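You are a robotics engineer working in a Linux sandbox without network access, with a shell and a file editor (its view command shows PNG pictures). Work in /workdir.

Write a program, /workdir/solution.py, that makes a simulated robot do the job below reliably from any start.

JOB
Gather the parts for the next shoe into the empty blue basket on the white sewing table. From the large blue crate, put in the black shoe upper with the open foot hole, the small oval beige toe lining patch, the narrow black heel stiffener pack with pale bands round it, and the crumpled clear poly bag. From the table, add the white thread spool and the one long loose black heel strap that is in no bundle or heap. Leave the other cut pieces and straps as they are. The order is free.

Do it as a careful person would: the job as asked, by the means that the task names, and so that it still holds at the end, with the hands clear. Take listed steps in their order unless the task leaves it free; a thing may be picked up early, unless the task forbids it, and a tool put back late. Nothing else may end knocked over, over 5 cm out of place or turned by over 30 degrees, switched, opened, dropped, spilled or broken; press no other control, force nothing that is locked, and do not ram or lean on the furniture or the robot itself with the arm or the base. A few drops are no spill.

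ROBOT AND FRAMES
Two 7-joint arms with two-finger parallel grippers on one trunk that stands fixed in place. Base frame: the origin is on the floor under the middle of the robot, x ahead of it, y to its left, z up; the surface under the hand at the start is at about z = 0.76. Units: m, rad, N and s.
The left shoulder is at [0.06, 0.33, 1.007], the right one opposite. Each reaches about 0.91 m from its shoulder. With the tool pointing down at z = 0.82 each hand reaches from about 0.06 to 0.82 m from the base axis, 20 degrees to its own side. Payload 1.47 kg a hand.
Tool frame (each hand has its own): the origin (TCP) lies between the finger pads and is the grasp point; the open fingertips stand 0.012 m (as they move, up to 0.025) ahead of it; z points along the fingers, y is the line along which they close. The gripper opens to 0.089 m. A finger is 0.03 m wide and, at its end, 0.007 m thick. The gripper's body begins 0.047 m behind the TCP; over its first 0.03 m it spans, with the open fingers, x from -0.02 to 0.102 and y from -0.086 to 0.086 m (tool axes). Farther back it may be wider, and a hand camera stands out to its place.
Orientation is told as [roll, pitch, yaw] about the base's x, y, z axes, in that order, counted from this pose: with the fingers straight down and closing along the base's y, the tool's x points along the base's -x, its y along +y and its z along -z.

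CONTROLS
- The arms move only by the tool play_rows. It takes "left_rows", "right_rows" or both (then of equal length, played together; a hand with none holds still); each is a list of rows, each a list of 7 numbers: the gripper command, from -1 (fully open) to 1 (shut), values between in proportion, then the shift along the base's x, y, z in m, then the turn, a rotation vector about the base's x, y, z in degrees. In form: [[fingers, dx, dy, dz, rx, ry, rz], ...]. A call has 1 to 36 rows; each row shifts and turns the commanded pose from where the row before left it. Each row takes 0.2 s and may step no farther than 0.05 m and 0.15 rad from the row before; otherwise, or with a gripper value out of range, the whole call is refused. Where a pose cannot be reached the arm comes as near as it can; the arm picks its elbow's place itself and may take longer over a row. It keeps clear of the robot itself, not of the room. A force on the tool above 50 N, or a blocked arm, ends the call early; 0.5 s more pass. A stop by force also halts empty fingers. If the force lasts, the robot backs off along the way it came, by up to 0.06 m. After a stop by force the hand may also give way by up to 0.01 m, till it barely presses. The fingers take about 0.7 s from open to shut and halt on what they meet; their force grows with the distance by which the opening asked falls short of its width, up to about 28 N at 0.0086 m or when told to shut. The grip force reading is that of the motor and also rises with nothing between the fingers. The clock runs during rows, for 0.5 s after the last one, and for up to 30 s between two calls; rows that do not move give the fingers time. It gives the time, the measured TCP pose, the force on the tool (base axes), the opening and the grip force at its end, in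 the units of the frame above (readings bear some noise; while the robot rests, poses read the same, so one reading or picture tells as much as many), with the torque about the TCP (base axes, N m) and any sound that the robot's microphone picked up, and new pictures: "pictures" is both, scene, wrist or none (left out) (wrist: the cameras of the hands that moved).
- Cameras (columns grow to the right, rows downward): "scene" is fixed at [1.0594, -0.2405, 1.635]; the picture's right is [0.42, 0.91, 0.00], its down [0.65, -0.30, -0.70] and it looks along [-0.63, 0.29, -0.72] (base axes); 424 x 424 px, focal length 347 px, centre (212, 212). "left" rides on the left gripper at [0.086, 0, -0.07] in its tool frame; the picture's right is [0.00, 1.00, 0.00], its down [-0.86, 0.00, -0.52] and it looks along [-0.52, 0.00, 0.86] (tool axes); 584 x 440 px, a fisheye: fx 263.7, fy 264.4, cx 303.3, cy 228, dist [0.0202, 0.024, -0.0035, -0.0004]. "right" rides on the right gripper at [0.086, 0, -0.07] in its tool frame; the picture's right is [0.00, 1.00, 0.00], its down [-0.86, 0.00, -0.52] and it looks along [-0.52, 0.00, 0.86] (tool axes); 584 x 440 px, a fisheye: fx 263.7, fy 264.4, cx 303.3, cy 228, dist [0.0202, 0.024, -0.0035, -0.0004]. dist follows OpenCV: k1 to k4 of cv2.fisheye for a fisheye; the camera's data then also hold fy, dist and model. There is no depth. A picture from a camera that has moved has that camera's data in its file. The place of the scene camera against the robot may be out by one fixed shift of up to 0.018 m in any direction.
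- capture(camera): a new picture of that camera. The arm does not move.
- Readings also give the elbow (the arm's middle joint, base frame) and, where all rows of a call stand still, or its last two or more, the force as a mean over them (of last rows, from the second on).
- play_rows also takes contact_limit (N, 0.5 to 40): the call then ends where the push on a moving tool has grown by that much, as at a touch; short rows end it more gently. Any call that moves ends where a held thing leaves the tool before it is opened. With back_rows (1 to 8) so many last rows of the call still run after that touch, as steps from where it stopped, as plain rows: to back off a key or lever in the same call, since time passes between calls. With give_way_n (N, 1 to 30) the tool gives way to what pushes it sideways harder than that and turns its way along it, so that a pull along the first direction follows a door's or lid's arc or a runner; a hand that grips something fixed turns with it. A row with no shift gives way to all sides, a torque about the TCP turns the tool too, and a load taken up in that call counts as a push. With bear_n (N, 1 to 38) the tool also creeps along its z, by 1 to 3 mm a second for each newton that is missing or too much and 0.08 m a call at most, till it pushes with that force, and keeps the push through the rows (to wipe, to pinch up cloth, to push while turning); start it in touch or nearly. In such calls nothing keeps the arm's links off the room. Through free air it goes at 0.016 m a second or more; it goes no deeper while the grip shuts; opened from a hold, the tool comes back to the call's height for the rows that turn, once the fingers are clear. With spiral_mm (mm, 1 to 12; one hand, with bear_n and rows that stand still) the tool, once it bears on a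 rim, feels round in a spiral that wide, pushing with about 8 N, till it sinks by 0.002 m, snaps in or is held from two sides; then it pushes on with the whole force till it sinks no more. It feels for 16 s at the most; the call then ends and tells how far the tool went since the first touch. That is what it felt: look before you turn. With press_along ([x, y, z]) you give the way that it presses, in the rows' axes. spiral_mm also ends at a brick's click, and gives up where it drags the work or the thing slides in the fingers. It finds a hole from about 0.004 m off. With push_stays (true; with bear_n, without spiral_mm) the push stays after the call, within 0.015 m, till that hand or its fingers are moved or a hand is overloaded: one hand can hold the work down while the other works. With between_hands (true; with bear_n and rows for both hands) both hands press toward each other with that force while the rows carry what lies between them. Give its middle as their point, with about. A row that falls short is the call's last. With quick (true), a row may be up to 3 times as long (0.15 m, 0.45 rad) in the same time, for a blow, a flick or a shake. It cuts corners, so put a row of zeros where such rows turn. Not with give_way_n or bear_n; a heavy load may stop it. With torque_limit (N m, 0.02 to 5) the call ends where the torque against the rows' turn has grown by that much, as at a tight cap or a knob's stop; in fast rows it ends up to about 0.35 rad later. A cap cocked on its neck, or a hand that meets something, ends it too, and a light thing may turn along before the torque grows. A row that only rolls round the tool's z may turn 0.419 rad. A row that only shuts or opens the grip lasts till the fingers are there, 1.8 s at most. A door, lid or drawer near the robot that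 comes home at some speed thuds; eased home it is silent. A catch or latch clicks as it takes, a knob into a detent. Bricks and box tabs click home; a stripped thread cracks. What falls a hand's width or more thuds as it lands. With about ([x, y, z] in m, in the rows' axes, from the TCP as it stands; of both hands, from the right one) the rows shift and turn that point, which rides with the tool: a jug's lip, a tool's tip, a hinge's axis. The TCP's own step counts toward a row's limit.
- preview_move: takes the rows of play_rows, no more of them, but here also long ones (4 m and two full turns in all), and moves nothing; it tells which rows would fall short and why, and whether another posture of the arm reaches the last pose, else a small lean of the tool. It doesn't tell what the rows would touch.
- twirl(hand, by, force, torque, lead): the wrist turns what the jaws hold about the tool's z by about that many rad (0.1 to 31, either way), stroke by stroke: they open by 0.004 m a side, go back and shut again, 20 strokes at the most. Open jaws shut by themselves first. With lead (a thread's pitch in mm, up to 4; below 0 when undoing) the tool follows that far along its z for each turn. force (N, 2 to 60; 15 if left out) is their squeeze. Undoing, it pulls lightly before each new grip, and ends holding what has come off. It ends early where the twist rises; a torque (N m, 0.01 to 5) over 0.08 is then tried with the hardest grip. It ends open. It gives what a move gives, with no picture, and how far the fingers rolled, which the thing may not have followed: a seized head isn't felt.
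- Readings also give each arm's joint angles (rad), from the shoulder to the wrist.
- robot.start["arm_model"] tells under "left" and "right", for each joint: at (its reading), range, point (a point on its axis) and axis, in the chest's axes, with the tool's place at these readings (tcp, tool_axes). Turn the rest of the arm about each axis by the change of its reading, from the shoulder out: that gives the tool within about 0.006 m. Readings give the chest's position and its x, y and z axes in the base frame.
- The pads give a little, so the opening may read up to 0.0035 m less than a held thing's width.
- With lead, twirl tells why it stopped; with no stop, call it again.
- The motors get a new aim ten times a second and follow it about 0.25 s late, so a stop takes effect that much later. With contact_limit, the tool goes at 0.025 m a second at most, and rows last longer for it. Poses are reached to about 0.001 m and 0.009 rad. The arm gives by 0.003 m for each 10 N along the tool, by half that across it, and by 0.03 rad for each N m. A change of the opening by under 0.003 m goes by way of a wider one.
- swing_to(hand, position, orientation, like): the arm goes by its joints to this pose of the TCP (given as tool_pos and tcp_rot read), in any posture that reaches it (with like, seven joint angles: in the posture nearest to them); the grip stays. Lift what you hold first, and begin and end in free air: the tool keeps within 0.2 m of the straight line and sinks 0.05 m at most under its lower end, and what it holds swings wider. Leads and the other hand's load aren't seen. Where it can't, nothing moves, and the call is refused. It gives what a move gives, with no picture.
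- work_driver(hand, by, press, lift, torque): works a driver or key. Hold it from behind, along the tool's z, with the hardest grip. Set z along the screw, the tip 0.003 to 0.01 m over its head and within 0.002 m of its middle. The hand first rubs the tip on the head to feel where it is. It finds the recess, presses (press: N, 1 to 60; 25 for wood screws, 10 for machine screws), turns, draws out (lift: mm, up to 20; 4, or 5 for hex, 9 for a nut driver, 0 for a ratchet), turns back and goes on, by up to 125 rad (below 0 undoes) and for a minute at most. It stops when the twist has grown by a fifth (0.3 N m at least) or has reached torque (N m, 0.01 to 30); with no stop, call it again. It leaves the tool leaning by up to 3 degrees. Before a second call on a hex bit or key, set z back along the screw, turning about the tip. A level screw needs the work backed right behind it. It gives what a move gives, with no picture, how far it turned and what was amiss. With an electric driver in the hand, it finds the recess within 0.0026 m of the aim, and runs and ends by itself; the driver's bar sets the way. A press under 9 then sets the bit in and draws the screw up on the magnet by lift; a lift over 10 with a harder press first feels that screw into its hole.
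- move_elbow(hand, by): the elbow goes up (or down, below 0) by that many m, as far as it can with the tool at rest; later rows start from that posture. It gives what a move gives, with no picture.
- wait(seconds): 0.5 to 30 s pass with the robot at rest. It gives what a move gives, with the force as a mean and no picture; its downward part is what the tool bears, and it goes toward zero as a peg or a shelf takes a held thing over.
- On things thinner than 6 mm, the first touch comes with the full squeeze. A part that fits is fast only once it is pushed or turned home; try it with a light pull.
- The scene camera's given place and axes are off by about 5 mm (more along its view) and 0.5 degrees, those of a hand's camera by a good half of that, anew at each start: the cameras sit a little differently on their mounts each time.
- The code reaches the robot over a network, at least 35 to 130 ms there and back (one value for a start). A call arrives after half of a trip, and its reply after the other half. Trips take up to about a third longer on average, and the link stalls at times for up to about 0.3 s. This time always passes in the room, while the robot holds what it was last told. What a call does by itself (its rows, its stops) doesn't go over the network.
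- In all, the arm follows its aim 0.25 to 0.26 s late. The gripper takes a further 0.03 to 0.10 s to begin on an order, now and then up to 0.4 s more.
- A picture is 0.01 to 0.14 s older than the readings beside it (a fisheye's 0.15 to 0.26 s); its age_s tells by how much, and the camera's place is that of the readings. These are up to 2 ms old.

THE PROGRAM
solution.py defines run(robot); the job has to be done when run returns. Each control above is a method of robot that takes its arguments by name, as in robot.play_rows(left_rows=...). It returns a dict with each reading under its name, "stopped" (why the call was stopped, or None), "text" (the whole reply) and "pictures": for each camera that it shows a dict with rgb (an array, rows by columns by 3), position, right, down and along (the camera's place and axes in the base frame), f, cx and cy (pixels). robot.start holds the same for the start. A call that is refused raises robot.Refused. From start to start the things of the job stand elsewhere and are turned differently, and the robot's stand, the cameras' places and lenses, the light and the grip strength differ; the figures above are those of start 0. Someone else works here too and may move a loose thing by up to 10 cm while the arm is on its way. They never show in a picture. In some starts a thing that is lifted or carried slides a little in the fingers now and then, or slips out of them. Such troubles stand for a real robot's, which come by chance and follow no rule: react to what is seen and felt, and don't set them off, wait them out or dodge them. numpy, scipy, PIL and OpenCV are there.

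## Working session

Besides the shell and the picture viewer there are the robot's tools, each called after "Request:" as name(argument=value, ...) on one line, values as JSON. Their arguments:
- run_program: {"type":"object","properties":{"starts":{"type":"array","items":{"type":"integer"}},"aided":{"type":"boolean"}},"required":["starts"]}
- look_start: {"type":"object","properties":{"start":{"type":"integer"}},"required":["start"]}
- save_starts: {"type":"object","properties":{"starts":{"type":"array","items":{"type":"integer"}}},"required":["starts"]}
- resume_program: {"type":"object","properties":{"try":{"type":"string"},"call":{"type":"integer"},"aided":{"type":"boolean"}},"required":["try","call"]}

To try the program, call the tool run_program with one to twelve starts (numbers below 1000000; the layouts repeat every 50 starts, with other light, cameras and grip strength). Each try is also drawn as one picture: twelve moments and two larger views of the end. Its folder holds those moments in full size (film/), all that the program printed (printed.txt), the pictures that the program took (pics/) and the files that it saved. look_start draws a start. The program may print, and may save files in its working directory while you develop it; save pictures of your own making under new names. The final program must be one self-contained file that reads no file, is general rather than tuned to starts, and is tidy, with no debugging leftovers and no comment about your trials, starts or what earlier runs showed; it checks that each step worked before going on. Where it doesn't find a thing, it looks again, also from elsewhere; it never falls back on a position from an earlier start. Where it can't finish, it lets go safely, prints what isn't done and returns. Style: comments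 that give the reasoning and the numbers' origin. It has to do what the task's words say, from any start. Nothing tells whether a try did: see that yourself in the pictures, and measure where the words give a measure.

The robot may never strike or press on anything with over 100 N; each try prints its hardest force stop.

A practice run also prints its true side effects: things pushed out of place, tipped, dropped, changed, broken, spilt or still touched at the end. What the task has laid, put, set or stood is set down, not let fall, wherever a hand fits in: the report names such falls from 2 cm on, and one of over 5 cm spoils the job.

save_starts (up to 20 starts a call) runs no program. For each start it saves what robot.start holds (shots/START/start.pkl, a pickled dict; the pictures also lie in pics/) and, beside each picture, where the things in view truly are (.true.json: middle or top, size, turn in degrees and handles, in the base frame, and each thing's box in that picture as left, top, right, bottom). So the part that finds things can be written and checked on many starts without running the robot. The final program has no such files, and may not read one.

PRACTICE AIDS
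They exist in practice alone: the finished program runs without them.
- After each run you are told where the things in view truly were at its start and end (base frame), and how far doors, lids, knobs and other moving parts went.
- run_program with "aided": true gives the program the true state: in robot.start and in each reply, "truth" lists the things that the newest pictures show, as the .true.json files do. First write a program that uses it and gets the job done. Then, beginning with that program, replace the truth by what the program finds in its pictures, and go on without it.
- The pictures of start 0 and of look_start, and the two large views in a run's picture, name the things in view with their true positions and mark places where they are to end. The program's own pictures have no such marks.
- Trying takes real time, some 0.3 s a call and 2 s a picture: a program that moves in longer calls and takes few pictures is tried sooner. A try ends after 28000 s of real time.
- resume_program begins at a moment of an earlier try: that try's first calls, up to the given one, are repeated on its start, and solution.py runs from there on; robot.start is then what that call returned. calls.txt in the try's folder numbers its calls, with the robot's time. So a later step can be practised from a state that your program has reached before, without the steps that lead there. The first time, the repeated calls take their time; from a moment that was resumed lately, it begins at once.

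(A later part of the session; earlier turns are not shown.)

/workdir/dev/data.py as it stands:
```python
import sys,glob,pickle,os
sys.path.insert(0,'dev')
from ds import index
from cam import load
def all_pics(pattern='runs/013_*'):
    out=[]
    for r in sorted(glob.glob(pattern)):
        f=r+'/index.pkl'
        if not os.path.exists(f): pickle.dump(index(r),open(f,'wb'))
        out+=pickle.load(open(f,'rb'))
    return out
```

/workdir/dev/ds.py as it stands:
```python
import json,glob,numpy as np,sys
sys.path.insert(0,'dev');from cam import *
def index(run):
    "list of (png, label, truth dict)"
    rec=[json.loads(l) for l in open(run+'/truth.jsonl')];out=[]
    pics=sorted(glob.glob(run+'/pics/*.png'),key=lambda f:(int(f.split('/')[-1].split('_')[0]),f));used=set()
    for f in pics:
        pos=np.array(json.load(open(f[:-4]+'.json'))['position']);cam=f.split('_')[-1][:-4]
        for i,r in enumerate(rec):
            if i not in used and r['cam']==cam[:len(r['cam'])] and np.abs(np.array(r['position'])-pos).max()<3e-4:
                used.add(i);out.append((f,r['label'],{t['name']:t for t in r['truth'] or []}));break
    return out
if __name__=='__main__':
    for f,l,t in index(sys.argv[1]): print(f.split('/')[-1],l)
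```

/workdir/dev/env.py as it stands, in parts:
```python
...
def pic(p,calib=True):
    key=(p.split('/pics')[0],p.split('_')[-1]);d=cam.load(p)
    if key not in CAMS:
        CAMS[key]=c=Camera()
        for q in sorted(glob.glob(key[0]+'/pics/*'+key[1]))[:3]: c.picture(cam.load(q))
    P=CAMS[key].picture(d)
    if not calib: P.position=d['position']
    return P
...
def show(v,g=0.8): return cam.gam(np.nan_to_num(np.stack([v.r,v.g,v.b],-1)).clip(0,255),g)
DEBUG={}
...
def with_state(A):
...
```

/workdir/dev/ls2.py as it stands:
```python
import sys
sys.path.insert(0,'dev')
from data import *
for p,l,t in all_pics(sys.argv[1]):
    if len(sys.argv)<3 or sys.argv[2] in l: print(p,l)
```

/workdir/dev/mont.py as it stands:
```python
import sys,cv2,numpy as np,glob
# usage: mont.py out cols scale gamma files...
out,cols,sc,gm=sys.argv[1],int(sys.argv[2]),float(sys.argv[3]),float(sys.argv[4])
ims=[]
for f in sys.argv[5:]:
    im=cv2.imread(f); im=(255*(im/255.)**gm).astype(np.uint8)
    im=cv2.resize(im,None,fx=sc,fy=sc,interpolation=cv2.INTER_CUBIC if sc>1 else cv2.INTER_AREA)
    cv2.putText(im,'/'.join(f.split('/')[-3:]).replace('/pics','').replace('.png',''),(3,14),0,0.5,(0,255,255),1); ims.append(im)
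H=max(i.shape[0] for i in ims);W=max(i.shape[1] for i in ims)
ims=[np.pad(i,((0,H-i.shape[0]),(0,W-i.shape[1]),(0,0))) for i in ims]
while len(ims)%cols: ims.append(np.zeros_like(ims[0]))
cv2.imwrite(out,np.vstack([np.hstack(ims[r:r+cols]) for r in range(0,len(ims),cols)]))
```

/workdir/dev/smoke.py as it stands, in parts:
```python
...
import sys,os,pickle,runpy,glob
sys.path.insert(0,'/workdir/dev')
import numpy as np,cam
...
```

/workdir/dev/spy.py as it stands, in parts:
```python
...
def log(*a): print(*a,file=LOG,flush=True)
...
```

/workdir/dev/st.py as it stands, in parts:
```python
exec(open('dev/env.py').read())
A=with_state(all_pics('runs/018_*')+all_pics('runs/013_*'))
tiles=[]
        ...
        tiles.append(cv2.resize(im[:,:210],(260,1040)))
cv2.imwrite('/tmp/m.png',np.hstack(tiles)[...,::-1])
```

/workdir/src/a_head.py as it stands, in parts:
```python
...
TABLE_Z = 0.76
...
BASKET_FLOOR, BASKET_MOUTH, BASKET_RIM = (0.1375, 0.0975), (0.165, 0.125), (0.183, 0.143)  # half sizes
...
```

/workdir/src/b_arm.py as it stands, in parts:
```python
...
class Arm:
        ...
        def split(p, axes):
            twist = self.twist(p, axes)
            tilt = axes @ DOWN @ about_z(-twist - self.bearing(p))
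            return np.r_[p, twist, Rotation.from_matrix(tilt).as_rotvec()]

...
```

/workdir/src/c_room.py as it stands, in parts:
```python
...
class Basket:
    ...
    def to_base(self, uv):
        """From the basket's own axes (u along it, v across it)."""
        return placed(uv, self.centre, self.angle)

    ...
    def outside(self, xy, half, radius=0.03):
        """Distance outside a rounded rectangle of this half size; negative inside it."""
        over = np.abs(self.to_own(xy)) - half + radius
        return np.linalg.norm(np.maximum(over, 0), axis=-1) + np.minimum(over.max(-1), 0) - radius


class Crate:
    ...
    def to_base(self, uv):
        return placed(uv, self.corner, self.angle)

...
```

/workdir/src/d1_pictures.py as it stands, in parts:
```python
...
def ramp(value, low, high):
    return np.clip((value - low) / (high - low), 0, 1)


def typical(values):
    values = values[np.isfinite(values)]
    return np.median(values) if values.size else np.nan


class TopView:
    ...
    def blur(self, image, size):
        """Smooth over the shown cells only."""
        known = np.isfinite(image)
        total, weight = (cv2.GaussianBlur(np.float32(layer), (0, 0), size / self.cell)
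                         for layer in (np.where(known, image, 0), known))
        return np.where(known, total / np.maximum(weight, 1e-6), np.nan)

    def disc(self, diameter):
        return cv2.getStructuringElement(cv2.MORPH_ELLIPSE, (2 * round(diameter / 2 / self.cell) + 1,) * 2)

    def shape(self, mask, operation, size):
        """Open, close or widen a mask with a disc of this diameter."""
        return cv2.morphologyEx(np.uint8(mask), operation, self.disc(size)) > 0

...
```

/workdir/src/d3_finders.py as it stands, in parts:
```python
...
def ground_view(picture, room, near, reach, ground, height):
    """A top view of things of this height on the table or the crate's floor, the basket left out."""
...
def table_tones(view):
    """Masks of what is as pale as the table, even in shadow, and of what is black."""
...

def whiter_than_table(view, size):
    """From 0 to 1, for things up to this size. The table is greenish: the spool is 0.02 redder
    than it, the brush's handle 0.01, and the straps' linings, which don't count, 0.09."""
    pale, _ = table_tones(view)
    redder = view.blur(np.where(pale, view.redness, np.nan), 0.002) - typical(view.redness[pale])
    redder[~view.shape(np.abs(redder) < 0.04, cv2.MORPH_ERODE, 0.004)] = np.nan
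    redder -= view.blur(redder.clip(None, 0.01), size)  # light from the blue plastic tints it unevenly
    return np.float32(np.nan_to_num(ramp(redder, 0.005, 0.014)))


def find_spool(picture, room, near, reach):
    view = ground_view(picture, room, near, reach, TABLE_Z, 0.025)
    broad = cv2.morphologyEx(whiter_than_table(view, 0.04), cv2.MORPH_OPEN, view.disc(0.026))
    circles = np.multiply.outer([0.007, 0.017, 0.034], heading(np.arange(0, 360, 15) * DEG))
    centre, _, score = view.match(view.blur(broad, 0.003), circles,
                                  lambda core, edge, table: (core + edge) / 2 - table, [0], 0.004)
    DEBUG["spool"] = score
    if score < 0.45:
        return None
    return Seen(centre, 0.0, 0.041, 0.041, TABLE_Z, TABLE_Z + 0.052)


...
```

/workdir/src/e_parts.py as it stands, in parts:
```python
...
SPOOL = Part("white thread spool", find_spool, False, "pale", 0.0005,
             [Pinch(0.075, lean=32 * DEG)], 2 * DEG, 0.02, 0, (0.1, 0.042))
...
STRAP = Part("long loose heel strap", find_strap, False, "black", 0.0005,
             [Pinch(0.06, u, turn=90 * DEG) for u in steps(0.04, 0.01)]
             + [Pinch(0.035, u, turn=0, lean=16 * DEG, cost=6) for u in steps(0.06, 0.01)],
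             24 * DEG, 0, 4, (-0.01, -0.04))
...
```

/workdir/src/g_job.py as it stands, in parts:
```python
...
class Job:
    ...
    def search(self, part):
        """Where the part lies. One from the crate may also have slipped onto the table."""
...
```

```bash
cd /workdir && grep -E "FIND white|DROP" runs/019_start67/log.txt | cut -c1-220; python3 dev/ls2.py runs/019_start67 spool | head -20; grep -E "FIND white" runs/019_start*/log.txt | grep -o "start.*'spool': [0-9.]*" | sed 's/log.txt.*FIND white thread spool//' | awk '{print $1,($2=="None"?"None":"ok"),$NF}' | tr '\n' ';'
```

```text
   FIND white thread spool None {'spool': 0.111} true {'centre': [0.581, 0.034, 0.786], 'yaw': -102.0, 'tilt': 0}
   FIND white thread spool None {'spool': 0.418} true {'centre': [0.581, 0.034, 0.786], 'yaw': -102.0, 'tilt': 0}
   FIND white thread spool None {'spool': 0.239} true {'centre': [0.581, 0.034, 0.786], 'yaw': -102.0, 'tilt': 0}
   DROP black heel stiffener pack 0.5 [0.5726 0.1111 0.9495]
   FIND white thread spool (array([0.5842, 0.0337]), 0, 0.041, 0.041, 0.76, False) {'spool': 0.859} true {'centre': [0.581, 0.034, 0.786], 'yaw': -102.0, 'tilt': 0}
   FIND white thread spool (array([0.5853, 0.0341]), 0, 0.041, 0.041, 0.76, False) {'spool': 0.68} true {'centre': [0.581, 0.034, 0.786], 'yaw': -102.0, 'tilt': 0}
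   FIND white thread spool (array([0.5803, 0.0343]), 0, 0.041, 0.041, 0.76, False) {'spool': 0.827} true {'centre': [0.581, 0.034, 0.786], 'yaw': -102.0, 'tilt': 0}
   FIND white thread spool (array([0.5826, 0.0358]), 0, 0.041, 0.041, 0.76, False) {'spool': 0.674} true {'centre': [0.581, 0.034, 0.786], 'yaw': -102.0, 'tilt': 0}
   DROP white thread spool 0.6 [ 0.5202 -0.1011  0.924 ]
   FIND white thread spool (array([ 0.5286, -0.0953]), 0, 0.041, 0.041, 0.76, False) {'spool': 0.854} true {'centre': [0.517, -0.102, 0.786], 'yaw': -131.0, 'tilt': 0}
   FIND white thread spool (array([ 0.5179, -0.1052]), 0, 0.041, 0.041, 0.76, False) {'spool': 0.909} true {'centre': [0.517, -0.102, 0.786], 'yaw': -131.0, 'tilt': 0}
   FIND white thread spool (array([ 0.5287, -0.0963]), 0, 0.041, 0.041, 0.76, False) {'spool': 0.577} true {'centre': [0.517, -0.102, 0.786], 'yaw': -131.0, 'tilt': 0}
   FIND white thread spool (array([ 0.518 , -0.1052]), 0, 0.041, 0.041, 0.76, False) {'spool': 0.91} true {'centre': [0.517, -0.102, 0.786], 'yaw': -131.0, 'tilt': 0}
   FIND white thread spool (array([ 0.5292, -0.0951]), 0, 0.041, 0.041, 0.76, False) {'spool': 0.785} true {'centre': [0.517, -0.102, 0.786], 'yaw': -131.0, 'tilt': 0}
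   FIND white thread spool (array([ 0.5188, -0.1039]), 0, 0.041, 0.041, 0.76, False) {'spool': 0.734} true {'centre': [0.517, -0.102, 0.786], 'yaw': -131.0, 'tilt': 0}
runs/019_start67/pics/011_left.png search white thread spool
runs/019_start67/pics/014_left.png search white thread spool
runs/019_start67/pics/017_left.png search white thread spool
runs/019_start67/pics/173_left.png search white thread spool
runs/019_start67/pics/175_left.png close white thread spool
runs/019_start67/pics/177_left.png close white thread spool
runs/019_start67/pics/193_left.png search white thread spool
runs/019_start67/pics/195_left.png close white thread spool
runs/019_start67/pics/204_left.png search white thread spool
runs/019_start67/pics/206_left.png close white thread spool
runs/019_start67/pics/215_left.png search white thread spool
runs/019_start67/pics/217_left.png close white thread spool
start56/ ok 0.968;start56/ ok 0.954;start56/ None 0.032;start56/ None 0.0;start57/ ok 0.96;start57/ ok 0.955;start57/ ok 0.963;start57/ ok 0.911;start57/ ok 0.938;start57/ None 0.032;start57/ None 0.0;start58/ ok 0.859;start58/ ok 0.952;start58/ ok 0.947;start58/ ok 0.959;start58/ None 0.003;start58/ None 0.0;start61/ ok 0.961;start61/ ok 0.973;start61/ ok 0.838;start61/ ok 0.965;start61/ None 0.065;start61/ None 0.0;start62/ ok 0.914;start62/ ok 0.933;start62/ ok 0.966;start62/ ok 0.964;start62/ None 0.053;start62/ None 0.0;start64/ ok 0.879;start64/ ok 0.918;start64/ ok 0.95;start64/ None 0.072;start64/ None 0.0;start66/ ok 0.978;start66/ ok 0.969;start66/ ok 0.879;start66/ ok 0.898;start66/ None 0.037;start66/ None 0.006;start67/ None 0.111;start67/ None 0.418;start67/ None 0.239;start67/ ok 0.859;start67/ ok 0.68;start67/ ok 0.827;start67/ ok 0.674;start67/ ok 0.854;start67/ ok 0.909;start67/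 ok 0.577;start67/ ok 0.91;start67/ ok 0.785;start67/ ok 0.734;
```

```bash
cd /workdir && cat > dev/sp4.py <<'E'
exec(open('dev/env.py').read())
A=with_state(all_pics('runs/019_start67'))
tiles=[]
for p,l,T,room,now in A:
    if p[-12:-9] not in('011','014','017','173','175','204'): continue
    P=pic(p);c=np.array(T[SPOOL.name]['centre'][:2])
    view=ground_view(P,room,c,0.2,TABLE_Z,0.025)
    r=view.redness-typical(view.redness[table_tones(view)[0]])
    im=np.vstack([show(view),np.repeat(np.nan_to_num(128+r*4000).clip(0,255)[...,None],3,-1),np.repeat(255*whiter_than_table(view,0.04)[...,None],3,-1)]).astype(np.uint8)
    tiles.append(cv2.resize(im,(280,840)))
cv2.imwrite('/tmp/m.png',np.hstack(tiles)[...,::-1])
E
python3 dev/sp4.py 2>&1 | grep -v Warn
```

```text
(no output)
```

View /tmp/m.png

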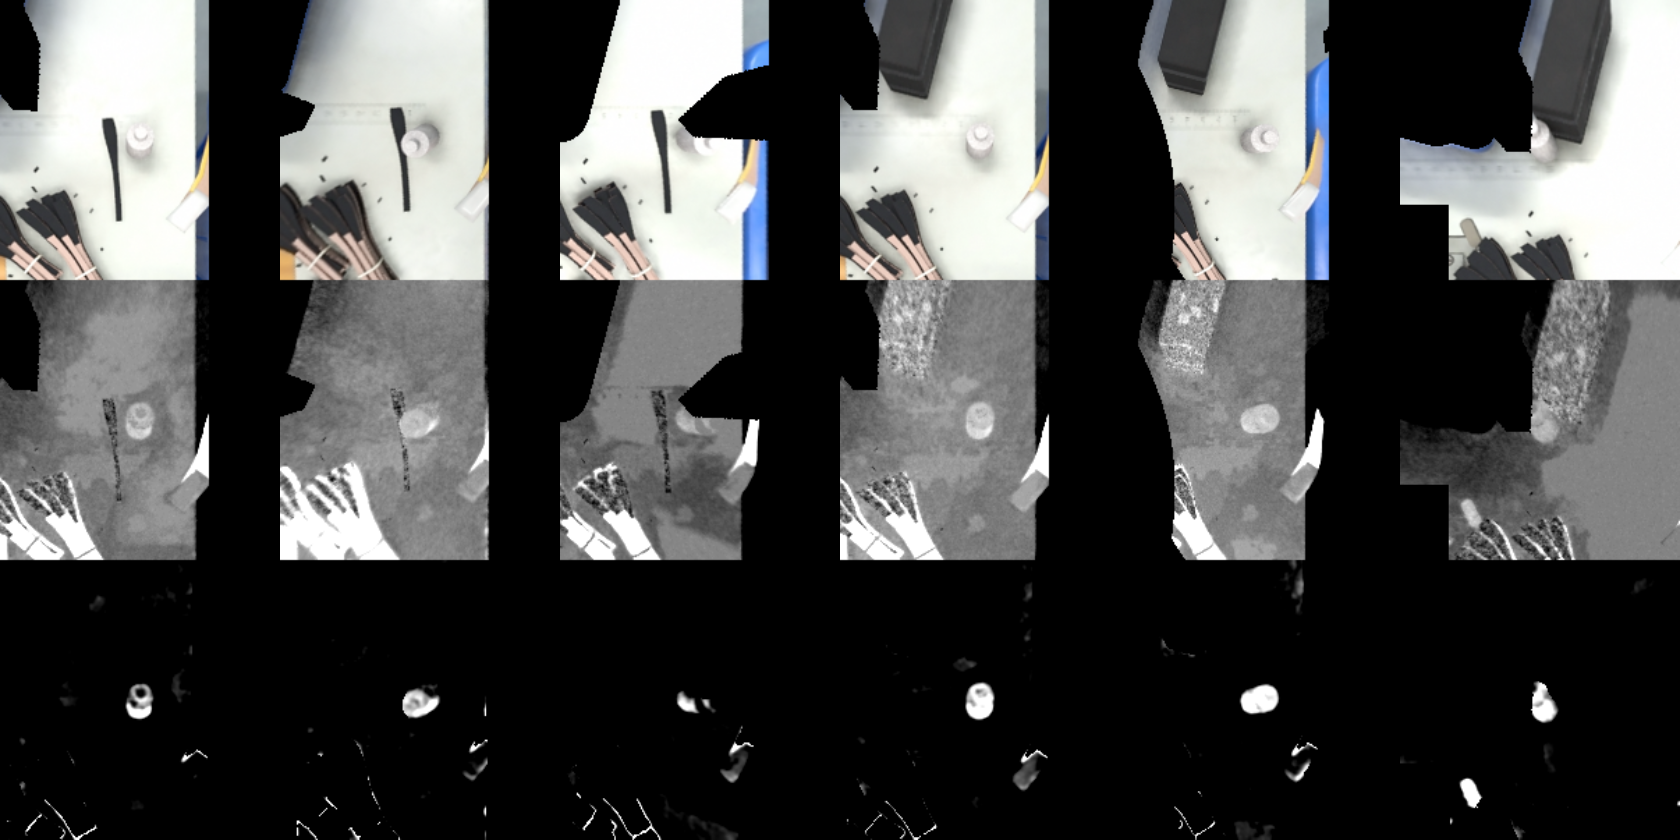

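```bash
cd /workdir && python3 - <<'E'
import glob,cv2,numpy as np
out=[]
seen=set()
for f in sorted(glob.glob('shots/*/pics/000_[lr]*.png')+glob.glob('runs/*/pics/000_[lr]*.png')):
    k=f.split('/')[1].split('start')[-1]+f[-9]
    if k in seen: continue
    seen.add(k)
    im=cv2.imread(f).astype(float)
    body=np.median(im[420:436,240:360].reshape(-1,3),0)
    m=im.max(-1);v=m>5
    out.append((round(float((m[v]>=250).mean()),3),k,int(im[v].mean()),body.round().astype(int).tolist()))
out.sort(reverse=True)
print(len(out));print(out[:14]);print(sorted(out,key=lambda o:o[2])[:6]);print(np.percentile([o[2] for o in out],[0,10,50,90,100]))
E
grep -c . /dev/null; python3 - <<'E'
import sys;sys.path.insert(0,'/workdir/dev')
import os;os.chdir('/workdir')
from data import *
import cv2,numpy as np
for p,l,t in all_pics('runs/019_*')+all_pics('runs/018_*')+all_pics('runs/013_*'):
    if l=='search white thread spool':
        im=cv2.imread(p).astype(float);m=im.max(-1);v=m>5
        print(p[9:-4].replace('/pics',''),'%.2f %d %d'%((m[v]>=250).mean(),im[v].mean(),np.percentile(im[v],80)),end=' | ')
E
```

```text
134
[(0.082, '67_', 123, [198, 197, 190]), (0.055, '12r', 136, [222, 218, 217]), (0.043, '113r', 133, [173, 167, 160]), (0.027, '64r', 134, [209, 199, 195]), (0.024, '21r', 129, [165, 168, 165]), (0.019, '31_', 117, [183, 183, 184]), (0.018, '16_', 114, [202, 218, 226]), (0.016, '22r', 120, [159, 161, 166]), (0.015, '59r', 132, [208, 199, 192]), (0.014, '0_', 113, [181, 180, 168]), (0.013, '0r', 123, [159, 151, 146]), (0.011, '58_', 106, [192, 193, 191]), (0.01, '51r', 125, [150, 152, 157]), (0.009, '6_', 108, [125, 114, 125])]
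[(0.0, '7_', 77, [99, 92, 83]), (0.0, '20_', 77, [101, 92, 87]), (0.0, '3_', 80, [100, 89, 85]), (0.0, '26_', 80, [140, 140, 142]), (0.0, '109_', 81, [130, 127, 127]), (0.0, '122_', 83, [103, 81, 96])]
[ 77.   86.3 100.  118.4 136. ]
0
start56/010_left 0.00 112 176 | start57/012_left 0.00 110 177 | start57/037_left 0.00 106 171 | start58/010_left 0.01 127 195 | start58/032_left 0.00 121 187 | start61/011_left 0.00 114 184 | start61/033_left 0.00 102 166 | start62/011_left 0.00 119 185 | start62/032_left 0.01 125 195 | start64/012_left 0.00 117 183 | start66/011_left 0.09 140 215 | start66/032_left 0.01 130 202 | start67/011_left 0.18 152 240 | start67/014_left 0.01 133 214 | start67/017_left 0.20 156 239 | start67/173_left 0.11 141 232 | start67/193_left 0.02 136 225 | start67/204_left 0.29 152 254 | start67/215_left 0.16 143 237 | start100/011_left 0.00 110 178 | start51/011_left 0.00 121 195 | start54/011_left 0.00 119 187 | start55/011_left 0.00 118 185 | start102/005_left 0.00 121 187 | start109/005_left 0.00 103 170 | start125/005_left 0.00 119 190 | start14/006_left 0.01 130 201 | start53/005_left 0.00 96 151 | start60/006_left 0.00 121 195 | start68/006_left 0.00 104 166 | start81/005_left 0.01 131 209 | 
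```

```bash
cd /workdir && python3 - <<'E'
p='src/d3_finders.py';s=open(p).read()
old=s[s.index("def whiter_than_table"):s.index("def find_spool")]
new='''def whiter_than_table(view, size):
    """From 0 to 1, for things up to this size. The table is greenish: the spool is 0.02 redder
    than it, the brush's handle 0.01, and the straps' linings, which don't count, 0.09."""
    burnt = np.max([view.r, view.g, view.b], 0) > 249  # an overexposed place has no tint
    known = table_tones(view)[0] & ~burnt
    redder = view.blur(np.where(known, view.redness, np.nan), 0.002) - typical(view.redness[known])
    redder[view.shape(~burnt & ~(np.abs(redder) < 0.04), cv2.MORPH_DILATE, 0.004)] = np.nan
    redder -= view.blur(redder.clip(None, 0.006), size)  # light from the blue plastic tints it unevenly
    white = np.float32(np.nan_to_num(ramp(redder, 0.005, 0.014)))
    return np.where(burnt, cv2.morphologyEx(white, cv2.MORPH_CLOSE, view.disc(0.04)), white)


'''
s=s.replace(old,new)
open(p,'w').write(s)
E
cat > dev/sp.py <<'E'
exec(open('dev/env.py').read())
np.set_printoptions(precision=2,suppress=True,linewidth=220)
A=with_state(all_pics('runs/019_*')+all_pics('runs/018_*')+all_pics('runs/013_*'))
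for level in sys.argv[1:]:
  tr=[];fa=[];first=set()
  for p,l,T,room,now in A:
    if 'scene' in p: continue
    true=l in('search '+SPOOL.name,'close '+SPOOL.name)
    if not(true or l in('sweep','search '+STRAP.name)): continue
    c=np.array(T[SPOOL.name]['centre'][:2])
    if not true and room.basket.outside(c,BASKET_RIM)>0: continue
    P=pic(p)
    if level!='0':
        g=float(level)/np.nanpercentile(P.rgb,80);P.rgb=(P.rgb*g).clip(0,255).round();P.white=min(255,P.white*g)
    near,reach=(c+0.004,0.24) if l=='close '+SPOOL.name else (room.crate.to_base((0.21,-0.15)),0.42)
    f=find_spool(P,room,near,reach)
    if true:
        tr.append((DEBUG['spool'],round(1000*np.linalg.norm(f.centre-c)) if f else -1))
        if DEBUG['spool']<0.55 or tr[-1][1]>8: print('  ',p[9:-4].replace('/pics',''),np.round(tr[-1],2),end='')
    else: fa.append(round(DEBUG['spool'],2))
  tr=np.array(tr);print('\nlevel',level,'true',np.percentile(tr[:,0],[0,5,10,25,50]),'err',np.percentile(tr[:,1],[50,90,100]),'false',np.sort(fa)[-6:])
E
(python3 dev/sp.py 0 240 > /tmp/a.txt 2>&1 & python3 dev/sp.py 255 120 > /tmp/b.txt 2>&1; wait); cat /tmp/a.txt /tmp/b.txt
```

```text
   start61/033_left [ 0.85 13.  ]   start67/014_left [0.54 6.  ]   start67/017_left [ 0.07 -1.  ]   start67/193_left [ 0.86 14.  ]   start67/204_left [ 0.9 14. ]   start67/215_left [ 0.82 16.  ]
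level 0 true [0.07 0.82 0.86 0.9  0.95] err [ 2.   5.9 16. ] false [0.14 0.14 0.14 0.15 0.17 0.18]
   start58/010_left [ 0.1 -1. ]   start61/033_left [ 0.86 13.  ]   start62/011_left [ 0.18 -1.  ]   start67/017_left [ 0.1 -1. ]   start67/193_left [ 0.87 14.  ]   start67/204_left [ 0.66 13.  ]   start67/215_left [ 0.82 16.  ]   start102/005_left [ 0.12 -1.  ]   start14/006_left [ 0.31 -1.  ]   start53/005_left [ 0.05 -1.  ]   start60/006_left [ 0.18 -1.  ]
level 240 true [0.05 0.12 0.34 0.86 0.94] err [ 2.  6. 16.] false [0.35 0.35 0.37 0.39 0.39 0.47]
   start58/010_left [ 0. -1.]   start61/033_left [ 0.87 13.  ]   start62/011_left [ 0.19 -1.  ]   start64/012_left [ 0.33 -1.  ]   start67/017_left [ 0. -1.]   start67/193_left [ 0.89 14.  ]   start67/204_left [ 0.9 14. ]   start67/215_left [ 0.83 16.  ]   start102/005_left [ 0. -1.]   start14/006_left [ 0.12 -1.  ]   start53/005_left [ 0. -1.]   start60/006_left [ 0.03 -1.  ]   start81/008_left [ 0.37 -1.  ]
level 255 true [0.   0.   0.2  0.83 0.9 ] err [ 2.  7. 16.] false [0.34 0.36 0.36 0.44 0.48 0.82]
   start61/033_left [ 0.85 13.  ]   start67/011_left [ 0.11 -1.  ]   start67/014_left [ 0.44 -1.  ]   start67/017_left [ 0.15 -1.  ]   start67/193_left [ 0.85 13.  ]   start67/204_left [ 0.53 13.  ]   start67/215_left [ 0.77 15.  ]
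level 120 true [0.11 0.54 0.73 0.87 0.94] err [ 2.   5.8 15. ] false [0.11 0.12 0.12 0.13 0.14 0.16]
```

```bash
cd /workdir && awk '/DROP black/{f=1} f' runs/019_start67/log.txt | grep -v "^==" | cut -c1-190 | sed -n '5,32p'; echo; awk '/DROP black/{f=1} f' runs/019_start66/log.txt | grep -E "FIND black|REFUSED|stopped" | cut -c1-230 | head -12;  echo; awk '/DROP black/{f=1} f' runs/019_start56/log.txt | grep -E "FIND (black|empty)|REFUSED|stopped" | cut -c1-230 | head -22
```

```text
83 205.5 play l 1  [0.5726 0.1112 0.9504] [  0.   0. 177.] F [0.1, 0.5, -0.2] gap 0.0888 0.1 q [ 2.7 -0.5 -2.1  1.7 -0.5  1.2  0.7] 
84 206.3 play l 1  [0.5722 0.1113 0.9611] [  0.   0. 177.] F [0.1, -0.5, 0.7] gap 0.0888 0.0 q [ 2.7 -0.5 -2.1  1.7 -0.5  1.3  0.7] 
85 210.0 play l 12  [ 0.342  -0.2081  1.0346] [ -0.  22. 117.] F [-0.4, -0.3, -0.1] gap 0.0888 0.0 q [ 3.1 -0.7 -1.6  1.7 -0.9  1.1  0.5] 
86 211.0 play l 1 {'pictures': 'wrist'} [ 0.3428 -0.2072  1.0345] [ -0.  22. 118.] F [0.7, 0.3, -0.8] gap 0.0888 0.1 q [ 3.1 -0.7 -1.6  1.7 -0.9  1.1  0.5] 
   BASKET [ 0.3633 -0.2482] 165.0 {'basket': 0.7} true {'centre': [0.363, -0.247, 0.813], 'yaw': -15.0, 'tilt': 0} {'black': 0.0116, 'beige': 0.0031, 'pale': 0.0}
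87 215.5 play l 17  [0.6493 0.3547 0.9951] [  -0.   10. -180.] F [1.1, -0.2, 0.8] gap 0.0888 0.0 q [ 2.  -0.8 -1.6  1.6 -0.9  1.3  0.5] 
88 216.3 play l 1 {'pictures': 'wrist'} [0.6489 0.355  0.9949] [  -0.   10. -180.] F [0.6, 1.1, 1.1] gap 0.0888 0.2 q [ 2.  -0.8 -1.6  1.6 -0.9  1.3  0.5] 
   FIND black heel stiffener pack (array([0.574 , 0.1069]), -1, 0.19, 0.066, 0.76, False) {'pack': [0.118, 0.78]} true {'centre': [0.562, 0.11, 0.79], 'yaw': -93.0, 'tilt': 0}
89 220.2 play l 8  [0.5721 0.1076 0.9306] [ -0.  -0. 179.] F [0.2, 0.2, 1.1] gap 0.0888 0.2 q [ 2.6 -0.8 -1.8  1.7 -0.8  1.4  0.9] 
90 221.0 play l 1 {'pictures': 'wrist'} [0.5721 0.1078 0.9307] [ -0.   0. 179.] F [-0.4, 0.3, 0.3] gap 0.0888 0.0 q [ 2.6 -0.8 -1.8  1.7 -0.8  1.4  0.9] 
   FIND black heel stiffener pack (array([0.5622, 0.1077]), -1, 0.19, 0.066, 0.76, False) {'pack': [0.071, 0.711]} true {'centre': [0.562, 0.11, 0.79], 'yaw': -93.0, 'tilt': 0}
91 223.5 play l 5  [0.5609 0.1077 0.8491] [ -0.  -0. 179.] F [0.2, 0.0, -0.3] gap 0.0888 0.1 q [ 2.6 -0.9 -1.9  1.8 -0.9  1.2  1. ] 
92 225.6 play l 7 {'contact_limit': 4} [0.5614 0.1079 0.8173] [ -0.  -0. 179.] F [0.6, 0.3, -0.9] gap 0.0888 0.0 q [ 2.6 -0.9 -1.9  1.8 -1.   1.1  1. ] 
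93 227.3 play l 1  [0.5612 0.1084 0.8176] [ -0.  -0. 179.] F [0.8, 1.1, 2.5] gap 0.0655 28.0 q [ 2.6 -0.9 -1.9  1.8 -1.   1.2  1. ] 
94 229.1 play l 5  [0.5616 0.1083 0.8774] [ -0.  -0. 179.] F [0.5, -0.2, -3.0] gap 0.0652 27.2 q [ 2.5 -0.9 -1.8  1.8 -0.9  1.3  1. ] 
95 232.1 play l 12  [ 0.4012 -0.1165  0.9477] [ -0.   0. 168.] F [1.0, -0.1, -2.9] gap 0.0652 27.4 q [ 3.1 -1.  -1.6  1.6 -1.   1.5  1.3] 
96 233.2 play l 16  [ 0.4004 -0.1145  0.9816] [  0.   0. 168.] F [0.3, -0.9, -3.2] gap 0.0652 26.8 q [ 3.1 -0.9 -1.6  1.6 -0.9  1.5  1.2] 
97 234.2 play l 1  [ 0.4009 -0.115   0.9813] [  0.   0. 168.] F [-0.1, 0.8, -0.5] gap 0.0887 0.0 q [ 3.1 -0.9 -1.6  1.6 -0.9  1.5  1.2] 
98 235.0 play l 1  [ 0.4017 -0.1137  0.9918] [  0.   0. 168.] F [0.2, 0.6, 0.1] gap 0.0887 0.2 q [ 3.1 -0.9 -1.6  1.5 -0.9  1.5  1.2] 
   BASKET [ 0.3633 -0.2482] 165.0 {} true {'centre': [0.363, -0.247, 0.813], 'yaw': -15.0, 'tilt': 0} {'black': 0.0116, 'beige': 0.0031, 'pale': 0.0}
99 236.0 play l 1  [ 0.4028 -0.1132  1.0013] [  1.   0. 169.] F [0.1, 0.8, 0.2] gap 0.0887 0.0 q [ 3.1 -0.8 -1.6  1.5 -0.8  1.5  1.2] 
100 240.3 swin l 0  [0.4097 0.3451 1.0801] [  -0.   -0. -178.] F [-0.3, 0.3, -0.2] gap 0.0887 0.1 q [-0.  -0.4  0.   2.1 -0.   1.4  0. ] 
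101 242.1 swin l 0  [0.6493 0.355  0.9994] [   0.   10. -180.] F [-0.6, 0.7, 0.6] gap 0.0887 0.0 q [-0.   0.2 -0.   1.7  0.   1.  -0.1] 
102 242.9 play l 1  [0.6496 0.3552 0.9955] [   0.   10. -180.] F [-0.7, 0.3, 0.9] gap 0.0887 0.1 q [-0.   0.3 -0.   1.7  0.   1.  -0.1] 
103 243.7 play l 1 {'pictures': 'wrist'} [0.6496 0.3552 0.9955] [   0.   10. -180.] F [-0.2, -0.3, 0.0] gap 0.0887 0.1 q [-0.   0.3 -0.   1.7  0.   1.  -0.1] 
   FIND black heel stiffener pack None {'pack': [0.123, 0.134]} true {'centre': [0.411, -0.051, 0.793], 'yaw': -104.0, 'tilt': 90}
104 248.7 play l 9  [0.631  0.016  0.9946] [   0.   10. -180.] F [0.5, 0.1, 0.3] gap 0.0887 0.1 q [ 0.4  0.5  0.1  1.3 -0.2  1.2  0.6] 
105 250.2 play l 1 {'pictures': 'wrist'} [0.6306 0.0155 0.9945] [   0.   10. -180.] F [-0.5, -0.8, 1.0] gap 0.0887 0.1 q [ 0.4  0.5  0.1  1.3 -0.2  1.2  0.6] 

   FIND black heel stiffener pack None {'pack': [0.137, 0.08]} true {'centre': [0.544, 0.287, 0.724], 'yaw': 90.0, 'tilt': 102}
   FIND black heel stiffener pack None {'pack': [0.391, 0.236]} true {'centre': [0.544, 0.287, 0.724], 'yaw': 90.0, 'tilt': 102}
   FIND black heel stiffener pack None {'pack': [0.109, 0.316]} true {'centre': [0.544, 0.287, 0.724], 'yaw': 90.0, 'tilt': 102}
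   FIND black heel stiffener pack (array([0.2276, 0.2411]), 98, 0.19, 0.066, 0.76, False) {'pack': [0.067, 0.211]} true {'centre': [0.544, 0.287, 0.724], 'yaw': 90.0, 'tilt': 102}
   FIND black heel stiffener pack None {'pack': [0.018, 0.105]} true {'centre': [0.544, 0.287, 0.724], 'yaw': 90.0, 'tilt': 102}
REFUSED play_rows row 2 steps farther than a row can; nothing moved
   FIND black heel stiffener pack None {'pack': [0.143, 0.09]} true {'centre': [0.544, 0.287, 0.724], 'yaw': 90.0, 'tilt': 102}
   FIND black heel stiffener pack None {'pack': [0.376, 0.199]} true {'centre': [0.544, 0.287, 0.724], 'yaw': 90.0, 'tilt': 102}
   FIND black heel stiffener pack None {'pack': [0.12, 0.313]} true {'centre': [0.544, 0.287, 0.724], 'yaw': 90.0, 'tilt': 102}
   FIND black heel stiffener pack (array([0.2299, 0.2414]), 97, 0.19, 0.066, 0.76, False) {'pack': [0.054, 0.232]} true {'centre': [0.544, 0.287, 0.724], 'yaw': 90.0, 'tilt': 102}
   FIND black heel stiffener pack None {'pack': [0.03, 0.105]} true {'centre': [0.544, 0.287, 0.724], 'yaw': 90.0, 'tilt': 102}
REFUSED play_rows row 2 steps farther than a row can; nothing moved

   FIND black heel stiffener pack None {'pack': [0.147, 0.158]} true {'centre': [0.595, 0.309, 0.692], 'yaw': 127.0, 'tilt': 90}
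   FIND black heel stiffener pack None {'pack': [0.062, 0.263]} true {'centre': [0.595, 0.309, 0.692], 'yaw': 127.0, 'tilt': 90}
   FIND black heel stiffener pack None {'pack': [0.1, 0.295]} true {'centre': [0.595, 0.309, 0.692], 'yaw': 127.0, 'tilt': 90}
   FIND black heel stiffener pack None {'pack': [0.042, 0.273]} true {'centre': [0.595, 0.309, 0.692], 'yaw': 127.0, 'tilt': 90}
   FIND black heel stiffener pack None {'pack': [0.115, 0.053]} true {'centre': [0.595, 0.309, 0.692], 'yaw': 127.0, 'tilt': 90}
   FIND black heel stiffener pack None {'pack': [0.059, 0.27]} true {'centre': [0.595, 0.309, 0.692], 'yaw': 127.0, 'tilt': 90}
   FIND empty poly bag (array([0.7601, 0.3422]), 160, np.float64(0.135), np.float64(0.103), 0.659, False) {'bag': [[0.008, 0.135, 0.103, 0.761]]} true {'centre': [0.77, 0.343, 0.677], 'top_z': 0.713}
   FIND empty poly bag (array([0.7608, 0.3309]), 149, np.float64(0.161), np.float64(0.097), 0.659, False) {'bag': [[0.009, 0.161, 0.097, 0.755]]} true {'centre': [0.77, 0.343, 0.677], 'top_z': 0.713}
113 274.8 play l 17 {'contact_limit': 3} [0.7096 0.3277 0.7437] [ -0.  -0. 160.] F [-0.6, 0.9, 0.6] gap 0.0699 0.5 q [-0.3  0.9  0.4  1.4 -0.4  0.9 -0.1] stopped in row 2 (left hand): the force on the tool changed by as much as wa
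   FIND empty poly bag (array([0.7625, 0.3412]), 159, np.float64(0.141), np.float64(0.105), 0.659, False) {'bag': [[0.009, 0.141, 0.105, 0.763]]} true {'centre': [0.77, 0.343, 0.677], 'top_z': 0.713}
   FIND empty poly bag (array([0.7713, 0.3426]), 174, np.float64(0.151), np.float64(0.114), 0.659, False) {'bag': [[0.014, 0.151, 0.114, 0.981]]} true {'centre': [0.77, 0.343, 0.677], 'top_z': 0.713}
   FIND empty poly bag (array([0.7706, 0.3423]), 178, np.float64(0.159), np.float64(0.11), 0.659, False) {'bag': [[0.013, 0.159, 0.11, 1.0]]} true {'centre': [0.77, 0.343, 0.677], 'top_z': 0.713}
   FIND empty poly bag (array([0.7705, 0.3458]), 170, np.float64(0.151), np.float64(0.118), 0.659, False) {'bag': [[0.014, 0.151, 0.118, 0.984]]} true {'centre': [0.77, 0.343, 0.677], 'top_z': 0.713}
   FIND empty poly bag (array([0.7697, 0.3417]), 178, np.float64(0.159), np.float64(0.112), 0.659, False) {'bag': [[0.013, 0.159, 0.112, 1.0]]} true {'centre': [0.77, 0.343, 0.677], 'top_z': 0.713}
   FIND empty poly bag (array([0.7584, 0.3437]), 163, np.float64(0.128), np.float64(0.1), 0.659, False) {'bag': [[0.008, 0.128, 0.1, 0.764]]} true {'centre': [0.77, 0.343, 0.677], 'top_z': 0.713}
   FIND empty poly bag (array([0.7685, 0.3425]), 179, np.float64(0.157), np.float64(0.11), 0.659, False) {'bag': [[0.013, 0.157, 0.11, 1.0]]} true {'centre': [0.77, 0.343, 0.677], 'top_z': 0.713}
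   FIND empty poly bag (array([0.7703, 0.3455]), 171, np.float64(0.15), np.float64(0.118), 0.659, False) {'bag': [[0.014, 0.15, 0.118, 0.983]]} true {'centre': [0.77, 0.343, 0.677], 'top_z': 0.713}
   FIND empty poly bag (array([0.7696, 0.3424]), 179, np.float64(0.159), np.float64(0.11), 0.659, False) {'bag': [[0.013, 0.159, 0.11, 1.0]]} true {'centre': [0.77, 0.343, 0.677], 'top_z': 0.713}
   FIND empty poly bag (array([0.7707, 0.3447]), 172, np.float64(0.15), np.float64(0.114), 0.659, False) {'bag': [[0.014, 0.15, 0.114, 0.99]]} true {'centre': [0.77, 0.343, 0.677], 'top_z': 0.713}
   FIND empty poly bag (array([0.758 , 0.3436]), 162, np.float64(0.13), np.float64(0.101), 0.659, False) {'bag': [[0.008, 0.13, 0.101, 0.765]]} true {'centre': [0.77, 0.343, 0.677], 'top_z': 0.713}
   FIND empty poly bag (array([0.7702, 0.3424]), 179, np.float64(0.158), np.float64(0.11), 0.659, False) {'bag': [[0.013, 0.158, 0.11, 1.0]]} true {'centre': [0.77, 0.343, 0.677], 'top_z': 0.713}
   FIND empty poly bag (array([0.7715, 0.3453]), 170, np.float64(0.15), np.float64(0.116), 0.659, False) {'bag': [[0.014, 0.15, 0.116, 0.986]]} true {'centre': [0.77, 0.343, 0.677], 'top_z': 0.713}
```

```bash
cd /workdir && f(){ python3 dev/ls2.py runs/019_start$1 "$2" | sed -n "$3p" | cut -d' ' -f1; }; python3 dev/mont.py /tmp/m.png 3 1.0 0.7 $(f 56 "search black" 2) $(f 66 "search black" 2) $(f 66 "close black" 2) $(f 58 "close black" 2) $(f 57 "close black" 2) $(f 57 check '$')
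```

```text
(no output)
```

View /tmp/m.png

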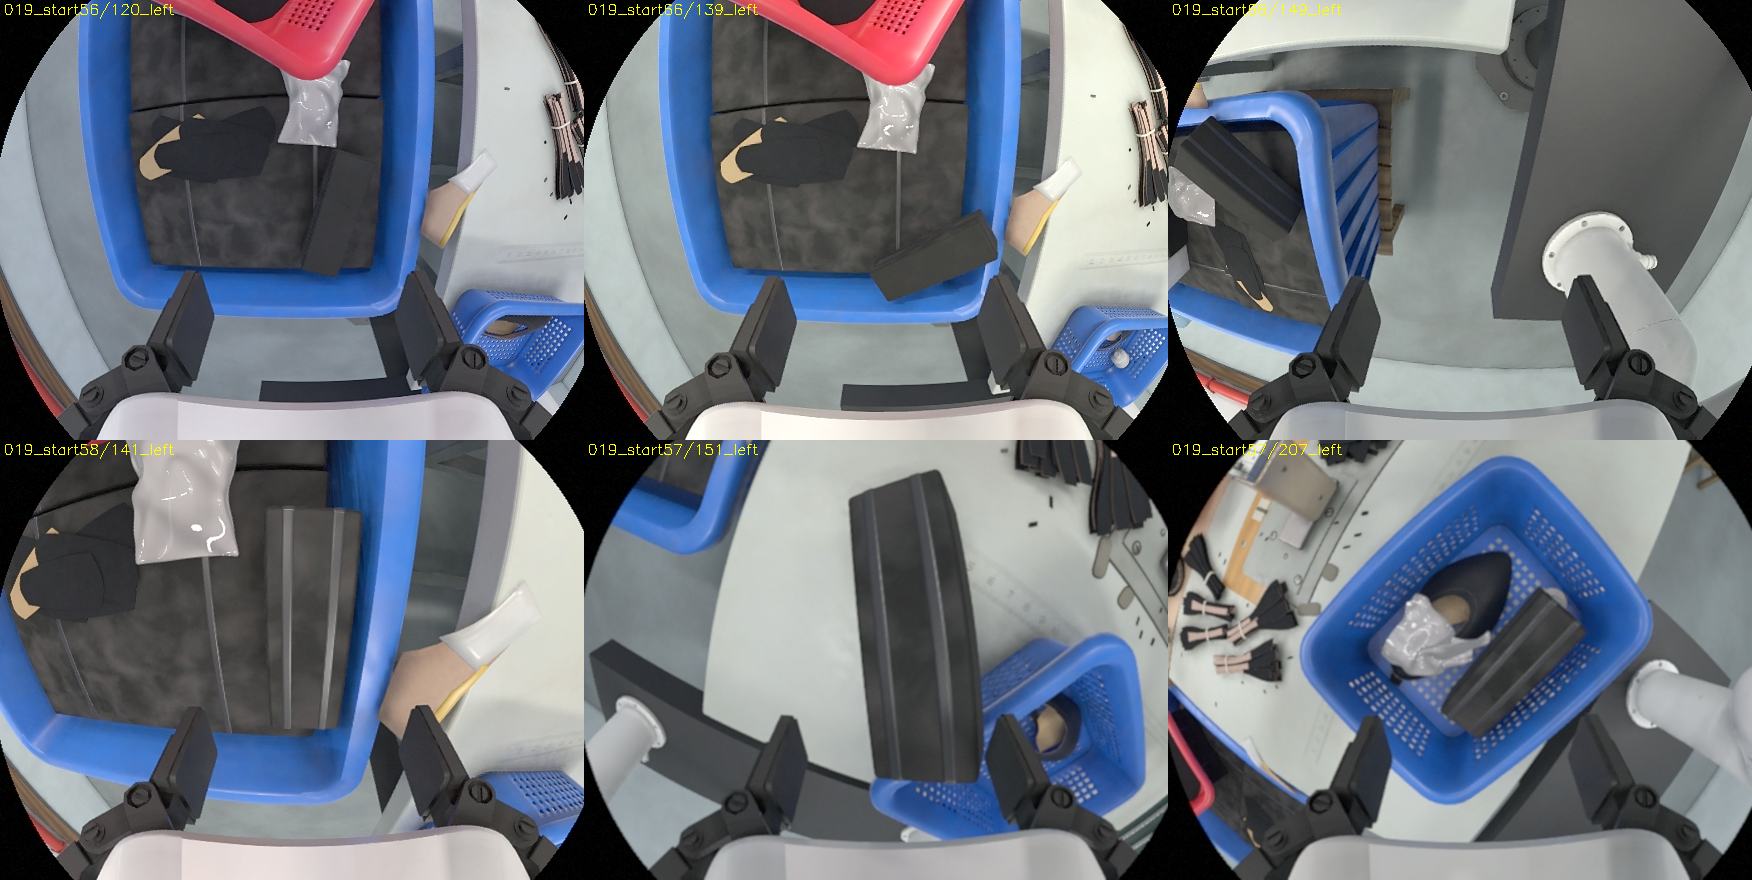

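```bash
cd /workdir && cat > dev/slides.py <<'E'
import re,glob,sys
for f in sorted(glob.glob(sys.argv[1]+'/log.txt')):
    rows=[]
    for l in open(f):
        m=re.search(r'play (.) (\d+) (\{.*?\})? *\[\s*(\S+)\s+(\S+)\s+(\S+?)\s*\].*gap (\S+) (\S+) q \[(.*?)\](.*)',l)
        if m: rows.append((m[3] or '',float(m[6]),float(m[7]),float(m[8]),[float(x) for x in m[9].split()],m[10]))
    out=[];z0=None
    for o,z,g,F,q,st in rows:
        held=F>15 and g>0.035
        if held and z0 is None: z0=z
        if held and 'contact' in o:
            base=0.76 if g<0.055 or z0>0.78 else 0.659
            out.append('%s%+d'%('s' if g<0.055 else 'p',round(1000*((z-0.765)-(z0-base)))))
        if not held: z0=None
    print(f[5:-8].replace('start',''),*out,'q3=%.1f'%max(abs(r[4][2]) for r in rows if r[1]<1.15) if rows else '',end=' | ')
E
python3 dev/slides.py 'runs/01[1389]*'; echo; grep -E " (play|swin) l " runs/019_start67/log.txt | sed -n '3,24p' | awk '{print}' | sed 's/F \[.*gap//' | cut -c1-150
```

```text
011_10 s-1 p+1 q3=0.5 | 011_18 s-1 p+1 q3=0.6 | 011_21 s-1 p+1 q3=0.4 | 011_3 s+4 p-1 q3=0.4 | 011_59 s+3 p+4 q3=0.6 | 011_63 p+7 q3=0.6 | 011_77 s-1 p+1 q3=0.7 | 011_8 s-1 p+3 q3=0.7 | 013_102 s-1 p+1 q3=1.0 | 013_109 s-1 p+1 q3=0.8 | 013_125 s-1 p+1 q3=0.8 | 013_14 s-1 p+0 q3=0.7 | 013_53 s+5 p+21 q3=0.8 | 013_60 p+1 q3=0.5 | 013_68 s-1 p+2 q3=0.6 | 013_81 s-1 p+3 q3=0.7 | 018_100 s-39 p-36 q3=1.0 | 018_51 s-40 p-41 q3=0.8 | 018_54 s-40 p-25 q3=0.5 | 018_55 s-41 p-38 q3=2.4 | 019_56 q3=2.7 | 019_57 s-42 p-37 q3=0.9 | 019_58 s-40 p-38 q3=2.6 | 019_61 s-40 p-25 q3=0.7 | 019_62 s-40 p-38 q3=0.8 | 019_64 p-41 q3=0.8 | 019_66 s-42 q3=1.0 | 019_67 q3=2.4 | 
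4 11.6 play l 1 {'pictures': 'wrist'} [ 0.3446 -0.2127  1.033 ] [  0.  22. 118.]  0.0885 0.2 q [ 1.   0.2  0.1  1.8 -0.   0.8  0. ] 
5 16.2 play l 17  [0.6487 0.3802 0.9953] [   0.   10. -180.]  0.0885 0.1 q [ 0.4  0.3 -0.6  1.7  0.2  1.  -0.2] 
6 17.1 play l 1 {'pictures': 'wrist'} [0.6485 0.3802 0.9957] [  -0.   10. -180.]  0.0885 0.1 q [ 0.4  0.3 -0.6  1.7  0.2  1.  -0.2] 
7 20.4 play l 10  [0.6308 0.0155 0.9963] [  -0.   11. -180.]  0.0885 0.0 q [ 0.8  0.5 -0.4  1.3  0.1  1.2  0.5] 
8 21.3 play l 1 {'pictures': 'wrist'} [0.6304 0.0151 0.9962] [  -0.   10. -180.]  0.0885 0.0 q [ 0.8  0.5 -0.4  1.3  0.1  1.2  0.5] 
9 24.9 play l 12  [0.4596 0.0863 1.0099] [   0.    0. -113.]  0.0885 0.0 q [ 1.  -0.  -0.5  2.  -0.   1.2  1.7] 
10 25.8 play l 1 {'pictures': 'wrist'} [0.4597 0.0863 1.0098] [   0.    0. -113.]  0.0885 0.1 q [ 1.  -0.  -0.5  2.  -0.   1.2  1.7] 
11 30.8 play l 20  [ 0.5008 -0.1416  0.993 ] [ -0.  13. 129.]  0.0885 0.1 q [ 1.   0.4 -0.2  1.5  0.1  1.  -0.1] 
12 31.6 play l 1 {'pictures': 'wrist'} [ 0.501  -0.1417  0.9926] [ -0.  13. 129.]  0.0885 0.0 q [ 1.   0.4 -0.2  1.5  0.1  1.  -0.1] 
13 33.1 play l 1  [ 0.501  -0.1417  0.9926] [ -0.  13. 128.]  0.0749 0.0 q [ 1.   0.4 -0.2  1.5  0.1  1.  -0.2] 
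14 34.8 play l 5  [ 0.344  -0.2081  1.0322] [ -0.  21. 118.]  0.0888 0.0 q [ 1.2  0.2 -0.1  1.8  0.   0.8 -0. ] 
15 35.6 play l 1 {'pictures': 'wrist'} [ 0.3438 -0.2085  1.0327] [ -0.  21. 118.]  0.0888 0.1 q [ 1.2  0.2 -0.1  1.8  0.   0.8 -0. ] 
16 39.9 play l 12  [0.6317 0.0153 0.9964] [  -0.   10. -180.]  0.0888 0.1 q [ 0.8  0.5 -0.4  1.3  0.1  1.2  0.4] 
17 41.5 play l 1 {'pictures': 'wrist'} [0.6322 0.0161 0.9964] [  -0.   10. -180.]  0.0888 0.1 q [ 0.8  0.5 -0.4  1.3  0.1  1.2  0.4] 
18 46.8 play l 19  [ 0.6191 -0.0017  0.8744] [  0.  -0. -84.]  0.0888 0.2 q [ 0.9  0.8 -0.6  1.3  0.5  1.2  2. ] 
19 47.6 play l 1 {'pictures': 'wrist'} [ 0.6188 -0.0019  0.8742] [  0.  -0. -84.]  0.0888 0.0 q [ 0.9  0.8 -0.6  1.3  0.5  1.2  2. ] 
20 49.8 play l 4  [ 0.6185 -0.0018  0.8002] [  0.  -0. -83.]  0.06 0.0 q [ 0.9  0.9 -0.6  1.3  0.5  1.1  2. ] 
21 51.6 play l 7 {'contact_limit': 3} [ 0.6192 -0.0019  0.7836] [  0.  -0. -83.]  0.06 0.4 q [ 0.9  0.9 -0.6  1.3  0.5  1.   1.9] stopped in row 6 (le
22 54.7 play l 6 {'bear_n': 4} [ 0.6187 -0.0025  0.7869] [  0.   0. -83.]  0.0063 21.0 q [ 0.9  0.9 -0.6  1.3  0.5  1.   2. ] 
23 56.5 play l 5  [ 0.6174 -0.0012  0.8434] [ -0.   0. -83.]  0.0059 19.8 q [ 0.9  0.8 -0.6  1.3  0.5  1.1  2. ] 
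24 60.1 play l 14  [ 0.3423 -0.2837  0.9996] [   3.   -3. -105.]  0.0032 27.5 q [ 1.4  0.8 -0.5  0.9  0.3  1.4  2.3] 
26 63.7 play l 8  [ 0.3466 -0.2845  0.8245] [  -0.   -0. -105.]  0.0032 27.4 q [ 1.4  0.9 -0.5  1.1  0.4  1.2  2.3] 
```

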